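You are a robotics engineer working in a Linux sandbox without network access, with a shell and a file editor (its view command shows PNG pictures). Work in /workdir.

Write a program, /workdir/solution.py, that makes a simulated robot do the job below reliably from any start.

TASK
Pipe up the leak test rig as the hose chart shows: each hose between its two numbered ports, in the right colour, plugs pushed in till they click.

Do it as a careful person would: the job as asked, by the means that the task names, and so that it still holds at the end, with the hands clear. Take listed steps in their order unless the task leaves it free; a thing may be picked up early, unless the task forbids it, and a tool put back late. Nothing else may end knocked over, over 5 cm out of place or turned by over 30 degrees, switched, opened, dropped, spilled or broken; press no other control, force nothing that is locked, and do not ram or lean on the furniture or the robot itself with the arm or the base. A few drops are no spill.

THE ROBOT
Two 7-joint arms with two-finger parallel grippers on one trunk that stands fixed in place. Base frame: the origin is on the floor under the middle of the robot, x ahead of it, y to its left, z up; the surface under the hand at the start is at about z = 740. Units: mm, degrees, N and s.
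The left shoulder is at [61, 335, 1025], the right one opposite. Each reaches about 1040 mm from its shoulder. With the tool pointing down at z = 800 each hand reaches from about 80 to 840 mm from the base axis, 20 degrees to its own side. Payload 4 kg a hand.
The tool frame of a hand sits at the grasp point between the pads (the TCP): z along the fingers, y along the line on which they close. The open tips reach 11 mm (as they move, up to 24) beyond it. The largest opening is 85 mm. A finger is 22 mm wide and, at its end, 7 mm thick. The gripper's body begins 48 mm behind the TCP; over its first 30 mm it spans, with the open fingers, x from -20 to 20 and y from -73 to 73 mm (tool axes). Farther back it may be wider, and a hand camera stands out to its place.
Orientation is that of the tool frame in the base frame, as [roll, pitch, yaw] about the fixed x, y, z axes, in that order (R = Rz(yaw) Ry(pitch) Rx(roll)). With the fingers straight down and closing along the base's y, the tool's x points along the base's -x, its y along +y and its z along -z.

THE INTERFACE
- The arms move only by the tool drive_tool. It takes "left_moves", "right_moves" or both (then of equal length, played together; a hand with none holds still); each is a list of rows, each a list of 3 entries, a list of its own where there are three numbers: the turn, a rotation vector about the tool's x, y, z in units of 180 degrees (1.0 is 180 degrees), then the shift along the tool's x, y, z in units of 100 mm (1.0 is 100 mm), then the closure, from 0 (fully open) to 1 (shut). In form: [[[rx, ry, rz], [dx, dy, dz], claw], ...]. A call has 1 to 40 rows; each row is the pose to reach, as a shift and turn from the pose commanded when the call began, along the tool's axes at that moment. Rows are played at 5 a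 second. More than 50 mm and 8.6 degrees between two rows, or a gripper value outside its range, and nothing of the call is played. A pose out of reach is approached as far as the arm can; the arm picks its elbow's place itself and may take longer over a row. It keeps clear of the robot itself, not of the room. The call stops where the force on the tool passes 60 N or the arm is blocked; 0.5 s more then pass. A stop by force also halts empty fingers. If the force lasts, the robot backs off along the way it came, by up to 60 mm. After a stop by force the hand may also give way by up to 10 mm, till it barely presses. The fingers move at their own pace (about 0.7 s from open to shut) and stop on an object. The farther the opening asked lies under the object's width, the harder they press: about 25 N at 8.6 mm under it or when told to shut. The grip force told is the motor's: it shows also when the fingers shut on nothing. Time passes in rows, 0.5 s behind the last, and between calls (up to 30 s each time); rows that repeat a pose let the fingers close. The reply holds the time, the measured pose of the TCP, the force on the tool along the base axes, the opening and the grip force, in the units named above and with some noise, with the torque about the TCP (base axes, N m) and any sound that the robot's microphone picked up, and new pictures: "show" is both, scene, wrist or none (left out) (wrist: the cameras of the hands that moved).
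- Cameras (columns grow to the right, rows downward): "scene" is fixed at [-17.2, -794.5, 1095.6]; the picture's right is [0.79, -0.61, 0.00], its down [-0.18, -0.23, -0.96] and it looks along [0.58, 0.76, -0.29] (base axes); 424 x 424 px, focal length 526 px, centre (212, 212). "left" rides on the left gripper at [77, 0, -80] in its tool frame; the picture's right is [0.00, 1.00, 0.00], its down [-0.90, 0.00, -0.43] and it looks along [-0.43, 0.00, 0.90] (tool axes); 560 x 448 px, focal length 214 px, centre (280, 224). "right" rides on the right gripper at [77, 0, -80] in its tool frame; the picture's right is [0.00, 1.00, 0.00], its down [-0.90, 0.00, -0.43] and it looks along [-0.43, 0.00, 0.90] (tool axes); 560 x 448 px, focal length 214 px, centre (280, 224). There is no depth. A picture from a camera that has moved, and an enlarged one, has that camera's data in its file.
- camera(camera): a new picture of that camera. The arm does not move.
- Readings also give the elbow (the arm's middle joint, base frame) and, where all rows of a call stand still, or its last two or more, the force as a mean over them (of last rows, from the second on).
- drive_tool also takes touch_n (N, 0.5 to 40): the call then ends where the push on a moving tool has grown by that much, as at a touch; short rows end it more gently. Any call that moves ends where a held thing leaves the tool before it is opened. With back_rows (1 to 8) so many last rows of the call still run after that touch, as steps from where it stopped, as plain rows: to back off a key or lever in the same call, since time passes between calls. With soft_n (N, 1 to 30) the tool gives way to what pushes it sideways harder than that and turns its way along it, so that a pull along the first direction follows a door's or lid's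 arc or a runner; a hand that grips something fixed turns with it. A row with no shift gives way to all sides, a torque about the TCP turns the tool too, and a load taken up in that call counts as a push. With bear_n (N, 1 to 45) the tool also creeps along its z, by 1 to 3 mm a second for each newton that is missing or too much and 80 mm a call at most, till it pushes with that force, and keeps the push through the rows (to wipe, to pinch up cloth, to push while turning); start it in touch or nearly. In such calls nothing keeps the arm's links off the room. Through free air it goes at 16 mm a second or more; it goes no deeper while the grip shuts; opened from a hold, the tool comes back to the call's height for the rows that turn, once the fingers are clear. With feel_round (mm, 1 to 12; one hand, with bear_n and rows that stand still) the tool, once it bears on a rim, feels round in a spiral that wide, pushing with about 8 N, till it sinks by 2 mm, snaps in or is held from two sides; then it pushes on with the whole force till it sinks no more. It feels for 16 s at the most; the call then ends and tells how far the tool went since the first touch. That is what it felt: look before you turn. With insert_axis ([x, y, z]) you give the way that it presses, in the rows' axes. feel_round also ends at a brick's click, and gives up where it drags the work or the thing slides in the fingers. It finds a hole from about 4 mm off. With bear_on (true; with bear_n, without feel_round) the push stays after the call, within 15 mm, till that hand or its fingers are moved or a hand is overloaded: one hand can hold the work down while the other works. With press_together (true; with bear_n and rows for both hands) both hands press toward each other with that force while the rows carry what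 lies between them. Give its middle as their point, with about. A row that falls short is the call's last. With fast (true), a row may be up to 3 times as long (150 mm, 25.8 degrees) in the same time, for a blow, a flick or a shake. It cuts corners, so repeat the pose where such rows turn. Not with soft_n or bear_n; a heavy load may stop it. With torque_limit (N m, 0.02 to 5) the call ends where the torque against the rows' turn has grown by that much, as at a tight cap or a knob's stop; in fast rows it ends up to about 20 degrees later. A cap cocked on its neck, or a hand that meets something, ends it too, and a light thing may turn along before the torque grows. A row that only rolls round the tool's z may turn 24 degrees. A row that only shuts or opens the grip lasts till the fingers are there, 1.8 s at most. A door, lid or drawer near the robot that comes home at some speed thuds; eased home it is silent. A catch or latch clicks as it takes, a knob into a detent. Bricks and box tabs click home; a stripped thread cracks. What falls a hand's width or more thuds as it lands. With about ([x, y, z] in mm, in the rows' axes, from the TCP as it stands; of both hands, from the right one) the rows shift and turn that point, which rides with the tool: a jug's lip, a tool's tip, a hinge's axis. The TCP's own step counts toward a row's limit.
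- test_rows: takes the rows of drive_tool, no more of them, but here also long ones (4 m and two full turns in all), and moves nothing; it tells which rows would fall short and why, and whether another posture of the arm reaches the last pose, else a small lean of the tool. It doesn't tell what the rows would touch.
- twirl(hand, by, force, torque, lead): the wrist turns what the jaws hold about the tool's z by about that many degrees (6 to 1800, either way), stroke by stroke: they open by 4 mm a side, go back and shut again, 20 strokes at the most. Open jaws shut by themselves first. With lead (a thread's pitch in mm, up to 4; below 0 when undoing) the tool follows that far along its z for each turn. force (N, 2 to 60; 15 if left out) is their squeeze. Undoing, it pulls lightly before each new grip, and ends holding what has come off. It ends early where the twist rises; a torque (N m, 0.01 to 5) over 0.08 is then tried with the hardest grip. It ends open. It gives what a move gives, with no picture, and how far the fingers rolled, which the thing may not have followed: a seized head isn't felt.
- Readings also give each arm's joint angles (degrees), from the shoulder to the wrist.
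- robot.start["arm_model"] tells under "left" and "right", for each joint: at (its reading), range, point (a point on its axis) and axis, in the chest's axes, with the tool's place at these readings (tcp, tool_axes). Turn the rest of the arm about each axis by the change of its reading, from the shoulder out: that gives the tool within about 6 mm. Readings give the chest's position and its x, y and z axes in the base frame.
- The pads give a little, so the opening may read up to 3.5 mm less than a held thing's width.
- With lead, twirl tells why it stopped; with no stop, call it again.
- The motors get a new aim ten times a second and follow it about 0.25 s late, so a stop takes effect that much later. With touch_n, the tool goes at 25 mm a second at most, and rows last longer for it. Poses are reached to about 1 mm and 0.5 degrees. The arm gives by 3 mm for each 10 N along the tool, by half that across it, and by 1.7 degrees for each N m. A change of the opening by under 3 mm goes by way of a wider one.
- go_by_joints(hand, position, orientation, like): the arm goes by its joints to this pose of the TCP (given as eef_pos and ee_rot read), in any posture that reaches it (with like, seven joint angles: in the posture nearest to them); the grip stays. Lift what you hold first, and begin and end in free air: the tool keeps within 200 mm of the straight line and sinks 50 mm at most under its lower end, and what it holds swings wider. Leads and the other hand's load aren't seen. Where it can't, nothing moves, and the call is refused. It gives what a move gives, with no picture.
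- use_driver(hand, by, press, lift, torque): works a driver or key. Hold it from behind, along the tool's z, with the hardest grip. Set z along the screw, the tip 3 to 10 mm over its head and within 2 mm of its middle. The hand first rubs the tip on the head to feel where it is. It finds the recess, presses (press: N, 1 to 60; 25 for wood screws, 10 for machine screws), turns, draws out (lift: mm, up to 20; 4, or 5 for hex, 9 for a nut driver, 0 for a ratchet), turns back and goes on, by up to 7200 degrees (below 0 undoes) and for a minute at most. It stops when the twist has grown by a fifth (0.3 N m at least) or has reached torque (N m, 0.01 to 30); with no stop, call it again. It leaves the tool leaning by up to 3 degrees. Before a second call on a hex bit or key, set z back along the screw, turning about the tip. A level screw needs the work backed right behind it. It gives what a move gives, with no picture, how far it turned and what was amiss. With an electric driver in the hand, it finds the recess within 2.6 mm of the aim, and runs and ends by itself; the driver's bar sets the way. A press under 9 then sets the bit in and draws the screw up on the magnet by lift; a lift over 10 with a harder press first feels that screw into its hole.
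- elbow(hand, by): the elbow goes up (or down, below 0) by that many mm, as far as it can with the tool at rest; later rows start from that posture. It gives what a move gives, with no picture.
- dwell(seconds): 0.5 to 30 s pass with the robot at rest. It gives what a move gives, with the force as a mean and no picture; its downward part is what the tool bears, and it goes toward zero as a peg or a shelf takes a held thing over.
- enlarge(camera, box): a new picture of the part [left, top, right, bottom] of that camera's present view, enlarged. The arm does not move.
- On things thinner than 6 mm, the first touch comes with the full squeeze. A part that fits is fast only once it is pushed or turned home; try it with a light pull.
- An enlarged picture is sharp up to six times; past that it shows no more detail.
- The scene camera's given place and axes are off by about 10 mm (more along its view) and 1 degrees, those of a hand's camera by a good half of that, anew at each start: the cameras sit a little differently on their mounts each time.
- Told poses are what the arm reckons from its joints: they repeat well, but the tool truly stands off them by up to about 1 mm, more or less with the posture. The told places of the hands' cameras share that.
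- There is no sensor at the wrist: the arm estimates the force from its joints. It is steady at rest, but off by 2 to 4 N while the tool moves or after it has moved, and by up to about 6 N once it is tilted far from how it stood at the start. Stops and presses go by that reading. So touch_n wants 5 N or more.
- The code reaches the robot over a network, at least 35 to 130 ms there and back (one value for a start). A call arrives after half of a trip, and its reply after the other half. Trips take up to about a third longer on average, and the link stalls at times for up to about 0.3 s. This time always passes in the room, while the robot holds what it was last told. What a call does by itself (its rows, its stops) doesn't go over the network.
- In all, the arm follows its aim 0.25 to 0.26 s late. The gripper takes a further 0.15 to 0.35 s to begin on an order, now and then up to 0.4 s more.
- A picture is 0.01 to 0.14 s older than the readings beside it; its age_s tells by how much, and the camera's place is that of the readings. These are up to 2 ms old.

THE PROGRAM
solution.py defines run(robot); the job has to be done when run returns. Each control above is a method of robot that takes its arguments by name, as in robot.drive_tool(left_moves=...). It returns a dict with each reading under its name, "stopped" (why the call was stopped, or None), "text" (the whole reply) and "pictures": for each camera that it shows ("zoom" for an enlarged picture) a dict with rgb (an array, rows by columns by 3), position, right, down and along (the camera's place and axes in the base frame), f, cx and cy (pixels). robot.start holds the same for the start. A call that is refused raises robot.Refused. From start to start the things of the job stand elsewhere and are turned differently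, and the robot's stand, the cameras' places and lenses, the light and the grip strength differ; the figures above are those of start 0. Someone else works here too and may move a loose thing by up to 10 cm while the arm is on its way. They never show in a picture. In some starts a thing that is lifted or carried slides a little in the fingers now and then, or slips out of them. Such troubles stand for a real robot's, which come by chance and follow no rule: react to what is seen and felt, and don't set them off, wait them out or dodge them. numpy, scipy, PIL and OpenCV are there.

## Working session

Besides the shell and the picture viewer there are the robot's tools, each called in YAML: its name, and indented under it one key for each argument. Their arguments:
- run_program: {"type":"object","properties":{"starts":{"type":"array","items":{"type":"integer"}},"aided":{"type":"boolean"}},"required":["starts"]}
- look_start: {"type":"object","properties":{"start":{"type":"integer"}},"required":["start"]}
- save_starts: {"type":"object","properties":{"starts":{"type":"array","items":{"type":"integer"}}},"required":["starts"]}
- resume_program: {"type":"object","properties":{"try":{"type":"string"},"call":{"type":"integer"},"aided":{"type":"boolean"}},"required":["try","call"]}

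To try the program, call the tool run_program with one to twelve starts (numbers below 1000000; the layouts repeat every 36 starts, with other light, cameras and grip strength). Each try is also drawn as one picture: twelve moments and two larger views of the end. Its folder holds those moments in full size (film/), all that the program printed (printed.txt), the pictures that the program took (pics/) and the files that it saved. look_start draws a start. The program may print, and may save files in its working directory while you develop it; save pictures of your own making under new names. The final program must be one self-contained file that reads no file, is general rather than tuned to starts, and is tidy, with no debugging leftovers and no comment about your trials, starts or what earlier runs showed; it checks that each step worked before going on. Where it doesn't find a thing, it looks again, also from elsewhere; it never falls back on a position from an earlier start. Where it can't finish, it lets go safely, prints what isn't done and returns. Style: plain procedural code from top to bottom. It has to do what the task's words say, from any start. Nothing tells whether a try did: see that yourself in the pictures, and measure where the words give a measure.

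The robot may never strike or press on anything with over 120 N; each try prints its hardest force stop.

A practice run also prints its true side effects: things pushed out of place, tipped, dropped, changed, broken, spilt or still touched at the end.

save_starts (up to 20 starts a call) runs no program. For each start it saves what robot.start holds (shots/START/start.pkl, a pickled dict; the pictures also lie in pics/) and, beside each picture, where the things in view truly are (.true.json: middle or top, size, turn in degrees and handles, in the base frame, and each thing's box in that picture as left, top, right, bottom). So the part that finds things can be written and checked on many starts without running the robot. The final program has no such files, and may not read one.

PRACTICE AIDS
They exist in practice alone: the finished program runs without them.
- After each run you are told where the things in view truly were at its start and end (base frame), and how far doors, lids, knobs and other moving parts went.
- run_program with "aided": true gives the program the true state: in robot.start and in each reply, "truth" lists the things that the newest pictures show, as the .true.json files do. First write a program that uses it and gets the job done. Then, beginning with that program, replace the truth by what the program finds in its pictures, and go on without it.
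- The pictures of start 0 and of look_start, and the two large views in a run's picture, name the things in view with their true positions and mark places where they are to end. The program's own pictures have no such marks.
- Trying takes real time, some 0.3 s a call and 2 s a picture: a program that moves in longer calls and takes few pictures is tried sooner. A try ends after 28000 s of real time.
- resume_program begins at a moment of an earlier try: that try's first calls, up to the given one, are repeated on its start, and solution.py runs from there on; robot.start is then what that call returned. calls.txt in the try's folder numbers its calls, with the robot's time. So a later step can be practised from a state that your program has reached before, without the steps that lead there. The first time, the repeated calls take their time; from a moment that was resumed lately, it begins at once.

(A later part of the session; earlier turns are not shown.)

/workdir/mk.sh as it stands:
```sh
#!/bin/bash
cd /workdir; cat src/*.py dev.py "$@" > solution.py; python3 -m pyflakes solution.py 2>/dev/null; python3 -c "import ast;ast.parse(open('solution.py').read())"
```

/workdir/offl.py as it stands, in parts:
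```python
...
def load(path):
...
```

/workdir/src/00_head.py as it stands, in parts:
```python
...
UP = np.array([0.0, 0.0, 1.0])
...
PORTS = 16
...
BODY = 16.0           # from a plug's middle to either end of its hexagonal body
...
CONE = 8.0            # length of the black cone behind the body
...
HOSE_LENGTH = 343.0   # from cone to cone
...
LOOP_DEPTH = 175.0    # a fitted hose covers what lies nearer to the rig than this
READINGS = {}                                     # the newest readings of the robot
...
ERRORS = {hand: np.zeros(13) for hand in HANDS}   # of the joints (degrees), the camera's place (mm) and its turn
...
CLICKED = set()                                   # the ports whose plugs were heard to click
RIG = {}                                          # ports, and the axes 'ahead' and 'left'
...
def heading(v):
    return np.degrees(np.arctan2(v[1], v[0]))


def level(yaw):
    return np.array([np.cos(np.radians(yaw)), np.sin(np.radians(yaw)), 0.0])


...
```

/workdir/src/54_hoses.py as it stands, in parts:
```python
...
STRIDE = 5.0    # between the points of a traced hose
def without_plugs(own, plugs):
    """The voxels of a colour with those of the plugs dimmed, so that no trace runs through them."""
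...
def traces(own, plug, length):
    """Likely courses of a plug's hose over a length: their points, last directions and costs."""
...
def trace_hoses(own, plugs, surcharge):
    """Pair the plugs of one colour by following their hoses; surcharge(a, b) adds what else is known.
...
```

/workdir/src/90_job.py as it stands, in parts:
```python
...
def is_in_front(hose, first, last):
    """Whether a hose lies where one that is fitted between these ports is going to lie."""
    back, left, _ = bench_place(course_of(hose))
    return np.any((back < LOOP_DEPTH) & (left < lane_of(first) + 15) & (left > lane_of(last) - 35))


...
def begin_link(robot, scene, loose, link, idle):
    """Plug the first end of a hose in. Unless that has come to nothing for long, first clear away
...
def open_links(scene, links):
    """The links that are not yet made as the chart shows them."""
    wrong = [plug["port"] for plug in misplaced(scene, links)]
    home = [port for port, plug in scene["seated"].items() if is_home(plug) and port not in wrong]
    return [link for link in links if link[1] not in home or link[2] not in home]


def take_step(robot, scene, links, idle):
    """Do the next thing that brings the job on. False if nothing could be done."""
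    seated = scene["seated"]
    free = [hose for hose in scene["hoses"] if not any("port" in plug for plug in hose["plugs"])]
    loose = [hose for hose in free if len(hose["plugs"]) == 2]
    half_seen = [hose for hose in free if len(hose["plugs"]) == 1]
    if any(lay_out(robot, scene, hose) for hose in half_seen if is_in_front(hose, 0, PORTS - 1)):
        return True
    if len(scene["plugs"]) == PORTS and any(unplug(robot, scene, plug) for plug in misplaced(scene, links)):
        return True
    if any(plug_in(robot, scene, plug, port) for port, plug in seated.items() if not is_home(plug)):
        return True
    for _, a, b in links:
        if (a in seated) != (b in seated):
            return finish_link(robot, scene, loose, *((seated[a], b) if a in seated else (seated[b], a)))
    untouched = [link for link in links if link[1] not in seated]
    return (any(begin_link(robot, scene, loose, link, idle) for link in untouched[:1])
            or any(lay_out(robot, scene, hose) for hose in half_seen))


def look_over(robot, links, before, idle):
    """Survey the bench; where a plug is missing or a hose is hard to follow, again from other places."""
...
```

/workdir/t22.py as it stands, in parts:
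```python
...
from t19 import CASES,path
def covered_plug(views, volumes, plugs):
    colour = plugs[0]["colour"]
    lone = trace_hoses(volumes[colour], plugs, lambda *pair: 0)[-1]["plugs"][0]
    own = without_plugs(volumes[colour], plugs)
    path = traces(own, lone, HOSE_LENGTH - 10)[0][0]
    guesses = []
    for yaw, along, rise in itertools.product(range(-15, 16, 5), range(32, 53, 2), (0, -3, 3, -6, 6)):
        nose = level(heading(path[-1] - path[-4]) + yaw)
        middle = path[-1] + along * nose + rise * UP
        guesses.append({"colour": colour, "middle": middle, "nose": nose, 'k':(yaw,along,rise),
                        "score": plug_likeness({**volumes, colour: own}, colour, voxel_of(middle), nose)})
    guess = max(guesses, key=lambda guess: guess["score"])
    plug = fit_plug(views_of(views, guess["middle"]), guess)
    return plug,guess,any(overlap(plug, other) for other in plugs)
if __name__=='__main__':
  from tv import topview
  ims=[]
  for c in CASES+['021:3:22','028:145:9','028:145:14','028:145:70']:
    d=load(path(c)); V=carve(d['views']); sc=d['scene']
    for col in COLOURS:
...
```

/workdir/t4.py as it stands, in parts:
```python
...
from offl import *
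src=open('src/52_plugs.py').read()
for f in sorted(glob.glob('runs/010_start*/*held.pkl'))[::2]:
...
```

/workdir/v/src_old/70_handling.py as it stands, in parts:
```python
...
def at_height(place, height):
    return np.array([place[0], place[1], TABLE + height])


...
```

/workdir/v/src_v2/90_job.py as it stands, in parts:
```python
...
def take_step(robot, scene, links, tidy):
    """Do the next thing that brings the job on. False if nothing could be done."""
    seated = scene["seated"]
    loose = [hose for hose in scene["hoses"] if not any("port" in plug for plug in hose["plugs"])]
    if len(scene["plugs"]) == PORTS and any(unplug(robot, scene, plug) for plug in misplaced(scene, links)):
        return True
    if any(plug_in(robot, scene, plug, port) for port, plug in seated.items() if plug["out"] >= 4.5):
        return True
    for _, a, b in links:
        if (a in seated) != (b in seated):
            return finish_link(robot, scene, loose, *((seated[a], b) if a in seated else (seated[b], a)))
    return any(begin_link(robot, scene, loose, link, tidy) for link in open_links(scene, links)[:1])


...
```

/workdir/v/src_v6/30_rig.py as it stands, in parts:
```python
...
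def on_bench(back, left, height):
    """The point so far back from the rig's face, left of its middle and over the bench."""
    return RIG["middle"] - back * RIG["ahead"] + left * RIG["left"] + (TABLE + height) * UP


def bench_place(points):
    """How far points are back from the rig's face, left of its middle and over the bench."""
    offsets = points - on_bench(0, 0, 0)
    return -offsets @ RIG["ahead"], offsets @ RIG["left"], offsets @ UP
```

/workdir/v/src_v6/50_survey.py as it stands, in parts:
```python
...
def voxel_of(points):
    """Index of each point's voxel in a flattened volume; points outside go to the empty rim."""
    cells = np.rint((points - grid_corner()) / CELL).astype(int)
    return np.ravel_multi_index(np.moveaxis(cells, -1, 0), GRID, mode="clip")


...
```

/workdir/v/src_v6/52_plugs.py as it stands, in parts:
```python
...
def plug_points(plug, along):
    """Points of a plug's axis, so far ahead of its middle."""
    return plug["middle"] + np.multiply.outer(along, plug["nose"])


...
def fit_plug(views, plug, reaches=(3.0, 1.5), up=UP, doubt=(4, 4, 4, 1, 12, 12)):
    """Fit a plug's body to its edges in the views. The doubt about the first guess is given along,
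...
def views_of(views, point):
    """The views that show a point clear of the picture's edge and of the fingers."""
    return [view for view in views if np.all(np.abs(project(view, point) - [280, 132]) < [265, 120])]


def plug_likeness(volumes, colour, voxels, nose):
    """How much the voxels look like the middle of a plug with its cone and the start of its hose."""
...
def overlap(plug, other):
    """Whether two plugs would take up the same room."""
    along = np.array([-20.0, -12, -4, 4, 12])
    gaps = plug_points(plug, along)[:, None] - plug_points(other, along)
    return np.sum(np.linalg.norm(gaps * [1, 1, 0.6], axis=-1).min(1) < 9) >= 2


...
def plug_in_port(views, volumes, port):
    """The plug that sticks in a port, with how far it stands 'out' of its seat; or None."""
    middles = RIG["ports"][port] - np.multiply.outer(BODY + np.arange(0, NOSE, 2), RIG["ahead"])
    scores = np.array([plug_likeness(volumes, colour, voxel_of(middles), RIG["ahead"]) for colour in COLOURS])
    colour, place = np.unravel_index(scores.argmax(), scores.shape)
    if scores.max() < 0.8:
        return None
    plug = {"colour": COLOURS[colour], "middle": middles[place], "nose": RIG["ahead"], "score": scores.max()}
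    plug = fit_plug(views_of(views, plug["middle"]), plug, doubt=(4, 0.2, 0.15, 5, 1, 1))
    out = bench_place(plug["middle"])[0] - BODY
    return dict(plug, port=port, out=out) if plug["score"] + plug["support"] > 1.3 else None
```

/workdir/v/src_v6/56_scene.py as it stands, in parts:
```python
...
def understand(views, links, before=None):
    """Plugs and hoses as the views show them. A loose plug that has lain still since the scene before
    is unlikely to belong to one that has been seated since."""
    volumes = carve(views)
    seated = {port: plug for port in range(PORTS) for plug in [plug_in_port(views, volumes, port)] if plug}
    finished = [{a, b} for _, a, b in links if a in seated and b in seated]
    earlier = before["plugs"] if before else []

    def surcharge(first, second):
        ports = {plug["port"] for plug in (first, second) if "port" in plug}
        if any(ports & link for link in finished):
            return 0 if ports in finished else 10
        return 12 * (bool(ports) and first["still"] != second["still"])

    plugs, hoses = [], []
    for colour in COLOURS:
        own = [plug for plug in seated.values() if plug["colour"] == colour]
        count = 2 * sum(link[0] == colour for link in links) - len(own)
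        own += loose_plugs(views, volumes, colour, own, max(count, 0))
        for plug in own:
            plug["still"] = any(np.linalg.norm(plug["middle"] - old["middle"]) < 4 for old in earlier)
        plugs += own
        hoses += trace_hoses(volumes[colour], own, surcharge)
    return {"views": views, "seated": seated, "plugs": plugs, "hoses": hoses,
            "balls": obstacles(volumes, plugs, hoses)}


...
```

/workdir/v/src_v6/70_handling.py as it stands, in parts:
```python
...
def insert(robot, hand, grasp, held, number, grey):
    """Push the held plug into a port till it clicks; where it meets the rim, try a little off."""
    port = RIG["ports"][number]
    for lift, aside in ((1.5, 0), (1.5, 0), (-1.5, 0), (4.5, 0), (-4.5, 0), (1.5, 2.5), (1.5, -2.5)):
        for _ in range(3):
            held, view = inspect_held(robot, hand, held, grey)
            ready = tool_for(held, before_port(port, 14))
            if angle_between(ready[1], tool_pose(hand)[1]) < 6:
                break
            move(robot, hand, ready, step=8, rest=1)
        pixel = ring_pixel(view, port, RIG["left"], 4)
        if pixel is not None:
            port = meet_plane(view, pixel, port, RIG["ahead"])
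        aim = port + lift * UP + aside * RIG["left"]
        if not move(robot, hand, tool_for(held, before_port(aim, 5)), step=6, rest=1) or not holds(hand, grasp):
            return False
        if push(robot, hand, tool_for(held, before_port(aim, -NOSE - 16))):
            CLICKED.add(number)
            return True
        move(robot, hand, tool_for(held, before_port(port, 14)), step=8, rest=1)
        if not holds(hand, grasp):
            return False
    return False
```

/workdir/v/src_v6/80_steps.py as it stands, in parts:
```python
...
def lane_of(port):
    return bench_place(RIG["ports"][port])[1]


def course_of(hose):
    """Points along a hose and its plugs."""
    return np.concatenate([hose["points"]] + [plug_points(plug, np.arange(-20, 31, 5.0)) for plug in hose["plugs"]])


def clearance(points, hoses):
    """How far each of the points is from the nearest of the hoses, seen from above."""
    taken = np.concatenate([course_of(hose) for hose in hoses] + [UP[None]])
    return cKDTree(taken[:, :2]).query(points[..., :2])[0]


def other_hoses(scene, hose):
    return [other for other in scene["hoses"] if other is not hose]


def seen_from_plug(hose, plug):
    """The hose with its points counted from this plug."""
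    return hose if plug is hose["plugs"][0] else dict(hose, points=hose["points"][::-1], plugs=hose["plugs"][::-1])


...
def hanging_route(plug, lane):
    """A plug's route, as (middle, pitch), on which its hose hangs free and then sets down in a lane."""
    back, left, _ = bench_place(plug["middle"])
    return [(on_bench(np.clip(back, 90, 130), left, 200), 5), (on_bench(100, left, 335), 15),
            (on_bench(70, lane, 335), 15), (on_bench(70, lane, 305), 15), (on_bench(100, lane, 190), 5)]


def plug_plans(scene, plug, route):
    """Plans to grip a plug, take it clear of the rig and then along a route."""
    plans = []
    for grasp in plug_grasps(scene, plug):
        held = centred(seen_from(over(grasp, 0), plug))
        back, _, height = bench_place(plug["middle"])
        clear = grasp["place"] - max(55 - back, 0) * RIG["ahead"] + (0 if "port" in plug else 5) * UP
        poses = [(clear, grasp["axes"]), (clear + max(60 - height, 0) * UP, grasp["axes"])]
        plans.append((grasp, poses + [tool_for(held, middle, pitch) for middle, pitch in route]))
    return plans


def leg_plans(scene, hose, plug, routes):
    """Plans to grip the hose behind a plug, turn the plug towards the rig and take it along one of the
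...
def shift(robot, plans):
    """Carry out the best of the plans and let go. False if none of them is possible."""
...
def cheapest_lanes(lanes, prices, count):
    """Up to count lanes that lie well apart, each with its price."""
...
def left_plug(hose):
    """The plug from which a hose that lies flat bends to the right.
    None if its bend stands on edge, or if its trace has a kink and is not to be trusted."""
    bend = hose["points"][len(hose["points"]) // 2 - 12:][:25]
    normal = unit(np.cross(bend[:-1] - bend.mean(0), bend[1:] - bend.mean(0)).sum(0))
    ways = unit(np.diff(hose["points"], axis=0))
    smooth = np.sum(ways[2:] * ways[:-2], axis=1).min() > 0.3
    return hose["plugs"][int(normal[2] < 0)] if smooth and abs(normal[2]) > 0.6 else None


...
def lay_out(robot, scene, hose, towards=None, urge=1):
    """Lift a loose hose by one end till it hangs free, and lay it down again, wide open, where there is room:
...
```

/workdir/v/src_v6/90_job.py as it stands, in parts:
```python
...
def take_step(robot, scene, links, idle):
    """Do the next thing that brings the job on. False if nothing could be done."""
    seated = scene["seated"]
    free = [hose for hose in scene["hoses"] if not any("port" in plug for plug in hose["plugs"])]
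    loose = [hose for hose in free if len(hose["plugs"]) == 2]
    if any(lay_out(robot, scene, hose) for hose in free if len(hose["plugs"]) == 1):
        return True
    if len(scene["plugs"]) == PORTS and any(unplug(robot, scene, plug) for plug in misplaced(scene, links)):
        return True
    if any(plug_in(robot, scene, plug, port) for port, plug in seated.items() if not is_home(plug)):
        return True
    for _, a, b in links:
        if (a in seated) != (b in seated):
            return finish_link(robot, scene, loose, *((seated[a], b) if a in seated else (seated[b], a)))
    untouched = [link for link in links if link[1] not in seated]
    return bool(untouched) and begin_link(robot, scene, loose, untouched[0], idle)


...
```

View /workdir/v/m.png

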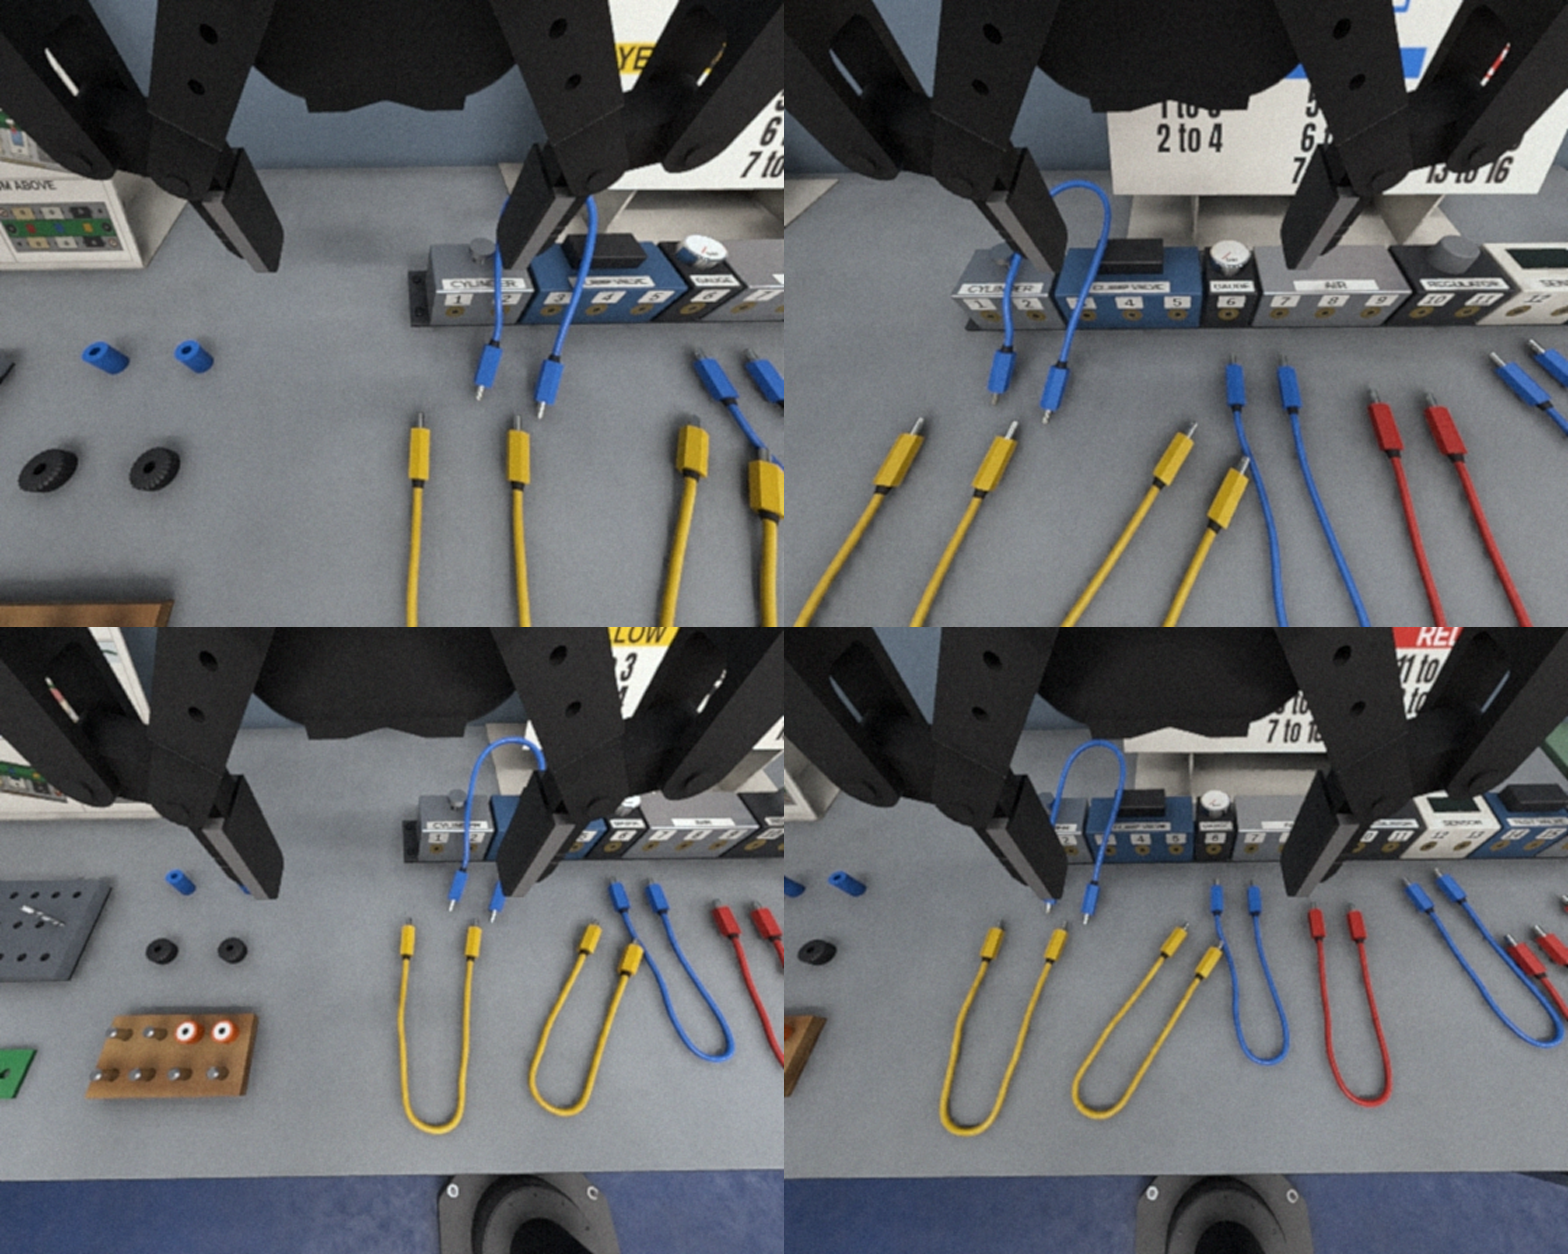

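```bash
cd /workdir; python3 - <<'EOF'
def sub(p,old,new):
    s=open(p).read(); assert old in s,(p,old); open(p,'w').write(s.replace(old,new))
s=open('src/54_hoses.py').read()
s+='''

def covered_plug(views, volumes, plugs):
    """Of an odd number of plugs one lacks its mate, which may lie under another hose or against a plug.
    Gives that mate, in a list, if enough of it shows where the hose ends."""
    colour = plugs[0]["colour"]
    lone = trace_hoses(volumes[colour], plugs, lambda *pair: 0)[-1]["plugs"][0]
    volumes = {**volumes, colour: without_plugs(volumes[colour], plugs)}
    path = traces(volumes[colour], lone, HOSE_LENGTH - 10)[0][0]
    guesses = []
    for yaw, along, rise in itertools.product(range(-15, 16, 5), range(32, 53, 2), (0, -3, 3, -6, 6)):
        nose = level(heading(path[-1] - path[-4]) + yaw)
        middle = path[-1] + along * nose + rise * UP
        guesses.append({"colour": colour, "middle": middle, "nose": nose,
                        "score": plug_likeness(volumes, colour, voxel_of(middle), nose)})
    guess = max(guesses, key=lambda guess: guess["score"])
    plug = fit_plug(views_of(views, guess["middle"]), guess)
    return [plug] if plug["score"] + plug["support"] > 1.1 and not any(overlap(plug, other) for other in plugs) else []
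'''
open('src/54_hoses.py','w').write(s)
sub('src/56_scene.py','''        for plug in own:
            plug["still"]''','''        if len(own) % 2:
            own += covered_plug(views, volumes, own)
        for plug in own:
            plug["still"]''')
sub('src/52_plugs.py','if scores.max() < 0.8:','if scores.max() < 0.62:')
sub('src/52_plugs.py','if plug["score"] + plug["support"] > 1.3 else None','if plug["score"] + plug["support"] > 1.1 else None')
sub('src/70_handling.py','((1.5, 0), (1.5, 0), (-1.5, 0), (4.5, 0), (-4.5, 0), (1.5, 2.5), (1.5, -2.5))','((1.5, 0), (3, 0), (4.5, 0), (0, 0), (2.5, 2), (2.5, -2), (6, 0), (-2, 0))')
sub('src/80_steps.py','''    None if its bend stands on edge, or if its trace has a kink and is not to be trusted."""
    bend =''','''    None if its bend stands on edge, or if its trace is not to be trusted for a kink or for want of a plug."""
    bend =''')
sub('src/80_steps.py','''    smooth = np.sum(ways[2:] * ways[:-2], axis=1).min() > 0.3
    return hose["plugs"][int(normal[2] < 0)] if smooth and abs(normal[2]) > 0.6 else None''','''    trusted = len(hose["plugs"]) == 2 and np.sum(ways[2:] * ways[:-2], axis=1).min() > 0.3
    return hose["plugs"][int(normal[2] < 0)] if trusted and abs(normal[2]) > 0.6 else None''')
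s=open('src/80_steps.py').read()
a=s.index('''    plans = []
    for plug in hose["plugs"]:
        plans += leg_plans''')
s=s[:a]+'''    by_hose, by_plug = [], []
    for plug in hose["plugs"]:
        routes = [(hanging_route(plug, lane - 110) + [(on_bench(105, lane - 10, 90), 0), (on_bench(115, lane, 15), 0)],
                   price) for lane, price in cheapest_lanes(lanes, prices, 8)]
        by_hose += leg_plans(scene, hose, plug, routes)
        by_plug += plug_plans(scene, plug, routes[0][0])
    return shift(robot, by_hose) or shift(robot, by_plug)


def lay_open(robot, scene, hose, plug):
    """Grip a half fitted hose behind its free plug, and lay that plug in the open, facing the rig: so far
    from the fitted plug that the hose does not spring open, and not so far that it pulls that plug out."""
    ends = seen_from_plug(hose, plug)
    fitted = plug_points(ends["plugs"][1], -BODY - CONE)
    others = other_hoses(scene, hose) + [{"points": ends["points"][45:], "plugs": ends["plugs"][1:]}]
    spots = on_bench(*np.mgrid[70:151:10, -400:441:10, 8:9].reshape(3, -1, 1))
    gaps = clearance(spots[:, None] + np.arange(-40, 31, 10)[:, None] * RIG["ahead"], others).min(1)
    spot = spots[np.argmin(np.linalg.norm(spots - plug["middle"], axis=1) / 50 + np.maximum(38 - gaps, 0) / 4
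                           + np.abs(np.abs((spots - fitted) @ RIG["left"]) - 135) / 20)]
    plans = leg_plans(scene, hose, plug, [([(at_height(spot, 45), 0), (at_height(spot, 15), 0)], 0)])
    return shift(robot, [(grasp, poses) for grasp, poses in plans
                         if np.linalg.norm(poses[-1][0] - fitted) < HOSE_LENGTH - STRIDE * grasp["index"] - 60])
'''
open('src/80_steps.py','w').write(s)
sub('src/90_job.py','''    """Whether a hose lies where one that is fitted between these ports is going to lie."""
    back, left, _ = bench_place(course_of(hose))
    return np.any((back < LOOP_DEPTH) & (left < lane_of(first) + 15) & (left > lane_of(last) - 35))''','''    """Whether a hose lies where one that is fitted between these ports is going to lie, half fitted or whole."""
    back, left, _ = bench_place(course_of(hose))
    right_end = min(lane_of(last) - 35, lane_of(first) - 180)
    return np.any((back < LOOP_DEPTH) & (left < lane_of(first) + 15) & (left > right_end))''')
sub('src/90_job.py','''    free = [hose for hose in scene["hoses"] if not any("port" in plug for plug in hose["plugs"])]
    loose = [hose for hose in free if len(hose["plugs"]) == 2]
    half_seen = [hose for hose in free if len(hose["plugs"]) == 1]
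    if any(lay_out(robot, scene, hose) for hose in half_seen if is_in_front(hose, 0, PORTS - 1)):
        return True
''','''    loose = [hose for hose in scene["hoses"] if not any("port" in plug for plug in hose["plugs"])]
''')
sub('src/90_job.py','''    return (any(begin_link(robot, scene, loose, link, idle) for link in untouched[:1])
            or any(lay_out(robot, scene, hose) for hose in half_seen))
''','''    return bool(untouched) and begin_link(robot, scene, loose, untouched[0], idle)
''')
EOF
cat xr.py; cat v/resume.txt; awk 'length>120' src/*.py
```

```text
import glob as _glob
def run(robot):
    READINGS.update(robot.start)
    t = robot.start['time']
    path, steps = min(eval(open('/workdir/v/resume.txt').read()), key=lambda e: abs(e[0] - t))[1:]
    d = _pickle.load(open(sorted(_glob.glob('/workdir/runs/%s/*_scene.pkl' % path))[0], 'rb'))
    ERRORS.update(d['ERRORS']); RIG.update(d['RIG'])
    scene = None; CLICKED.update(range(16))
    for k in range(steps + 1):
        scene = look_over(robot, d['links'], scene, 0)
        if k < steps and open_links(scene, d['links']): take_step(robot, scene, d['links'], 0)
[(314.8,'021_start3',2),(528.1,'021_start3',1)]
```

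```bash
cd /workdir; ls shots | head -3; cat > xr.py <<'EOF'

import glob as _glob
def run(robot):
    READINGS['arm_model'] = _pickle.load(open('/workdir/shots/0/start.pkl', 'rb'))['arm_model']
    READINGS.update(robot.start)
    t = robot.start['time']
    path, steps = min(eval(open('/workdir/v/resume.txt').read()), key=lambda e: abs(e[0] - t))[1:]
    d = _pickle.load(open(sorted(_glob.glob('/workdir/runs/%s/*_scene.pkl' % path))[0], 'rb'))
    ERRORS.update(d['ERRORS']); RIG.update(d['RIG'])
    scene = None; CLICKED.update(range(16))
    for k in range(steps + 1):
        scene = look_over(robot, d['links'], scene, 0)
        if k < steps and open_links(scene, d['links']): take_step(robot, scene, d['links'], 0)
EOF
echo "[(129.5,'028_start145',3)]" > v/resume.txt; ls shots/0; ./mk.sh xr.py
```

```text
0
1
10
pics
start.pkl
```

resume_program:
  try: "028_start145"
  call: 109

```text
start 145: the program ran to its end; ended at 284 s after 115 calls; force stops 0; side effects: none; picture: runs/029_start145/film.png
truly, at the start (base frame, mm): yellow hose middle [388.0, 253.0, 744.0]; yellow hose plug middle [488.0, 306.0, 748.0], turned -74.0 degrees; yellow hose plug middle [501.0, 262.0, 748.0], turned -74.0 degrees; yellow hose middle [423.0, 154.0, 744.0]; yellow hose plug middle [528.0, 112.0, 748.0], turned -124.0 degrees; yellow hose plug middle [503.0, 73.0, 748.0], turned -124.0 degrees; blue hose middle [467.0, 272.0, 754.0]; blue hose plug middle [575.0, 249.0, 748.0], turned -112.0 degrees; blue hose plug middle [558.0, 206.0, 748.0], turned -111.0 degrees; blue hose middle [474.0, 30.0, 744.0]; blue hose plug middle [586.0, 61.0, 748.0], turned -93.0 degrees; blue hose plug middle [584.0, 15.0, 748.0], turned -93.0 degrees; blue hose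 middle [485.0, -240.0, 744.0]; blue hose plug middle [585.0, -186.0, 748.0], turned -74.0 degrees; blue hose plug middle [599.0, -230.0, 748.0], turned -74.0 degrees; red hose middle [438.0, -70.0, 744.0]
truly, at the end (base frame, mm): yellow hose middle [432.0, 302.0, 747.0]; yellow hose plug middle [535.0, 252.0, 748.0], turned 77.0 degrees; yellow hose plug middle [543.0, 292.0, 748.0], turned 69.0 degrees; yellow hose middle [304.0, 148.0, 743.0]; yellow hose plug middle [417.0, 171.0, 748.0], turned -91.0 degrees; yellow hose plug middle [414.0, 118.0, 748.0], turned -93.0 degrees; blue hose middle [295.0, 389.0, 738.0]; blue hose plug middle [402.0, 347.0, 748.0], turned 79.0 degrees; blue hose plug middle [405.0, 413.0, 748.0], turned 84.0 degrees; blue hose middle [477.0, 27.0, 744.0]; blue hose plug middle [591.0, 46.0, 748.0], turned -97.0 degrees; blue hose plug middle [584.0, 15.0, 748.0], turned -92.0 degrees; blue hose middle [485.0, -240.0, 744.0]; blue hose plug middle [585.0, -186.0, 748.0], turned -74.0 degrees; blue hose plug middle [599.0, -230.0, 748.0], turned -74.0 degrees; red hose middle [438.0, -70.0, 744.0]
```

```bash
cd /workdir; cut -c1-170 runs/029_start145/say.txt | grep -v "       r("; ls runs/029_start145; python3 tv.py 4 029:145:1,2,4,6:260:200
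```

```text
[142] 001_scene plugs 16 seated [] real 145 cpu 6
[142]       b(51,308,22 y162 p-37 1.31/0.92) b(65,260,20 y162 p-30 1.34/0.86) m25
[142]       b(61,109,9 y-2 p1 1.37/0.78) b(63,63,9 y-3 p1 1.38/0.73) m25
[142]       b(49,-183,9 y16 p0 1.27/0.85) b(61,-139,9 y16 p1 1.22/0.80) m26
[142]       y(116,370,9 y-5 p0 1.30/0.81) y(119,296,10 y-13 p2 1.27/0.79) m48
[142]       y(143,124,9 y-34 p0 1.27/0.73) y(118,162,9 y-34 p1 1.30/0.66) m48
[142] PARK b(51,308,22 y162 p-37 1.31/0.92) b(65,260,20 y162 p-30 1.34/0.86)
[142]   -> park False
[142] LAY_OUT b(51,308,22 y162 p-37 1.31/0.92) b(65,260,20 y162 p-30 1.34/0.86) []
[159]   grip left [ 49. 307.  24.] iNone yaw 162 tilt 22 open 26 room 16.3 price 0.0 -> True 14.0
[190] 002_scene plugs 16 seated [] real 219 cpu 13
[190]       b(123,284,10 y-43 p-3 1.25/0.82) b(114,329,9 y-1 p-4 1.32/0.73) m55
[190]       y(116,370,9 y-6 p1 1.31/0.79) y(119,305,12 y-11 p8 1.06/0.71) m47
[190] PARK b(123,284,10 y-43 p-3 1.25/0.82) b(114,329,9 y-1 p-4 1.32/0.73)
[197]    noreach left yaw -99 left hand would fall short: row 8, 9, 10, 11, 12, 13, 14 (row 8: joint 6, 7 at its end (1 is at the shoulder); short by 36.0 mm and 0.0 degr
[206]   grip left [277. 354.   9.] i36 yaw 81 tilt 30 open 14 room 3.7 price 4.1 -> True 5.2
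[218]   to [408. 428.  32.]
[222]   trail True 003_trail
[238] 004_scene plugs 16 seated [] real 292 cpu 17
[238]       b(242,462,8 y-8 p3 1.49/0.84) b(246,396,10 y-12 p3 1.39/0.83) m52
[238]       y(112,300,9 y-13 p-1 1.29/0.79) y(103,341,8 y-20 p-2 1.17/0.74) m46
[238] PARK y(118,162,9 y-34 p0 1.33/0.69) y(143,124,9 y-34 p1 1.27/0.70)
[250]   grip left [282. 243.   6.] i34 yaw 61 tilt 30 open 20 room 3.5 price 0.7 -> True 5.2
[263]   to [415. 198.  36.]
[265]   trail True 005_trail
[283] 006_scene plugs 16 seated [] real 362 cpu 24
[283]       b(63,63,9 y-3 p2 1.36/0.84) b(56,94,9 y-7 p1 1.32/0.86) m50
[283]       y(232,166,9 y-2 p-1 1.42/0.72) y(230,219,9 y-0 p-1 1.38/0.59) m47
001_scene.pkl
002_scene.pkl
003_trail.pkl
004_scene.pkl
005_trail.pkl
006_scene.pkl
calls.txt
film
film.png
pics
printed.txt
say.txt
solution.py
```

View /workdir/v/m.png

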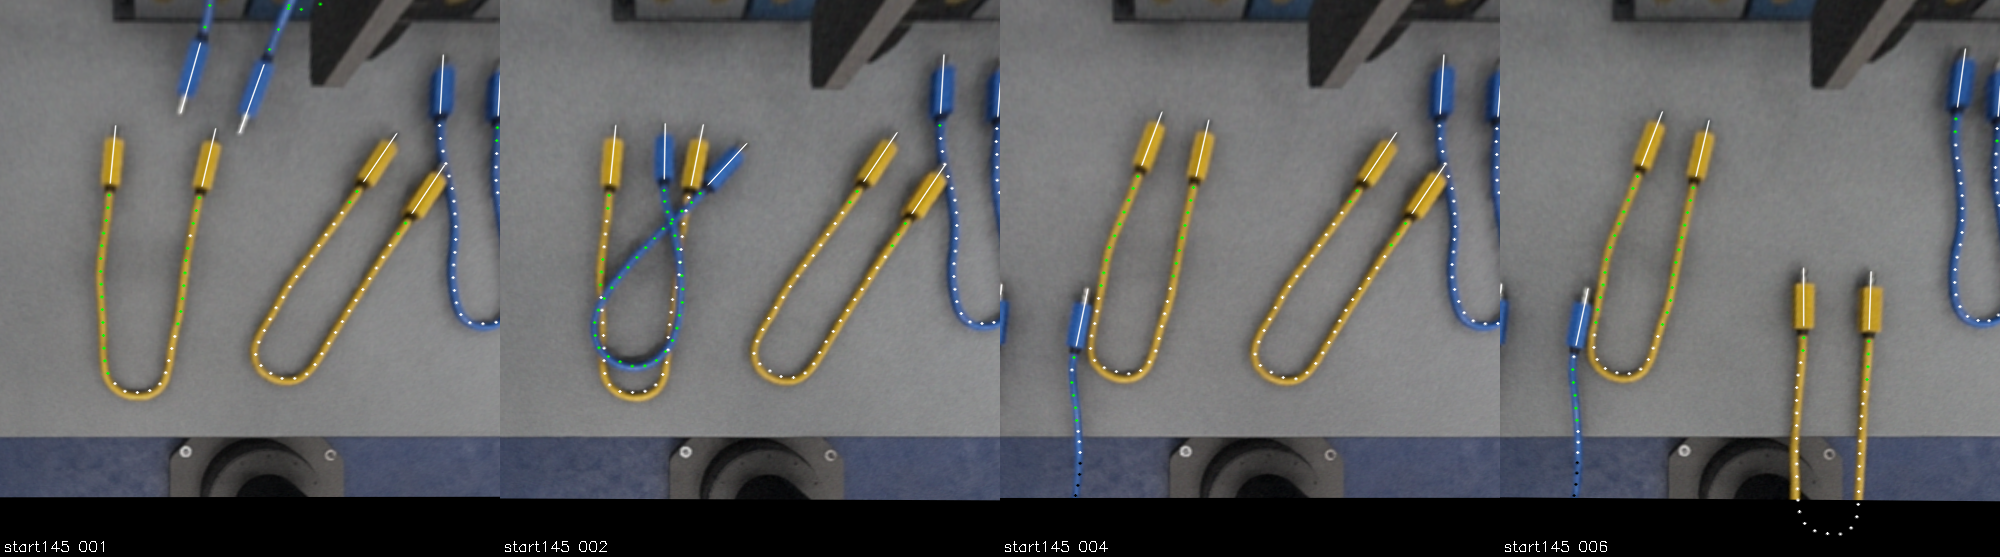

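```bash
cd /workdir; ./mk.sh; cp -r src v/src_v8
```

```text
(no output)
```

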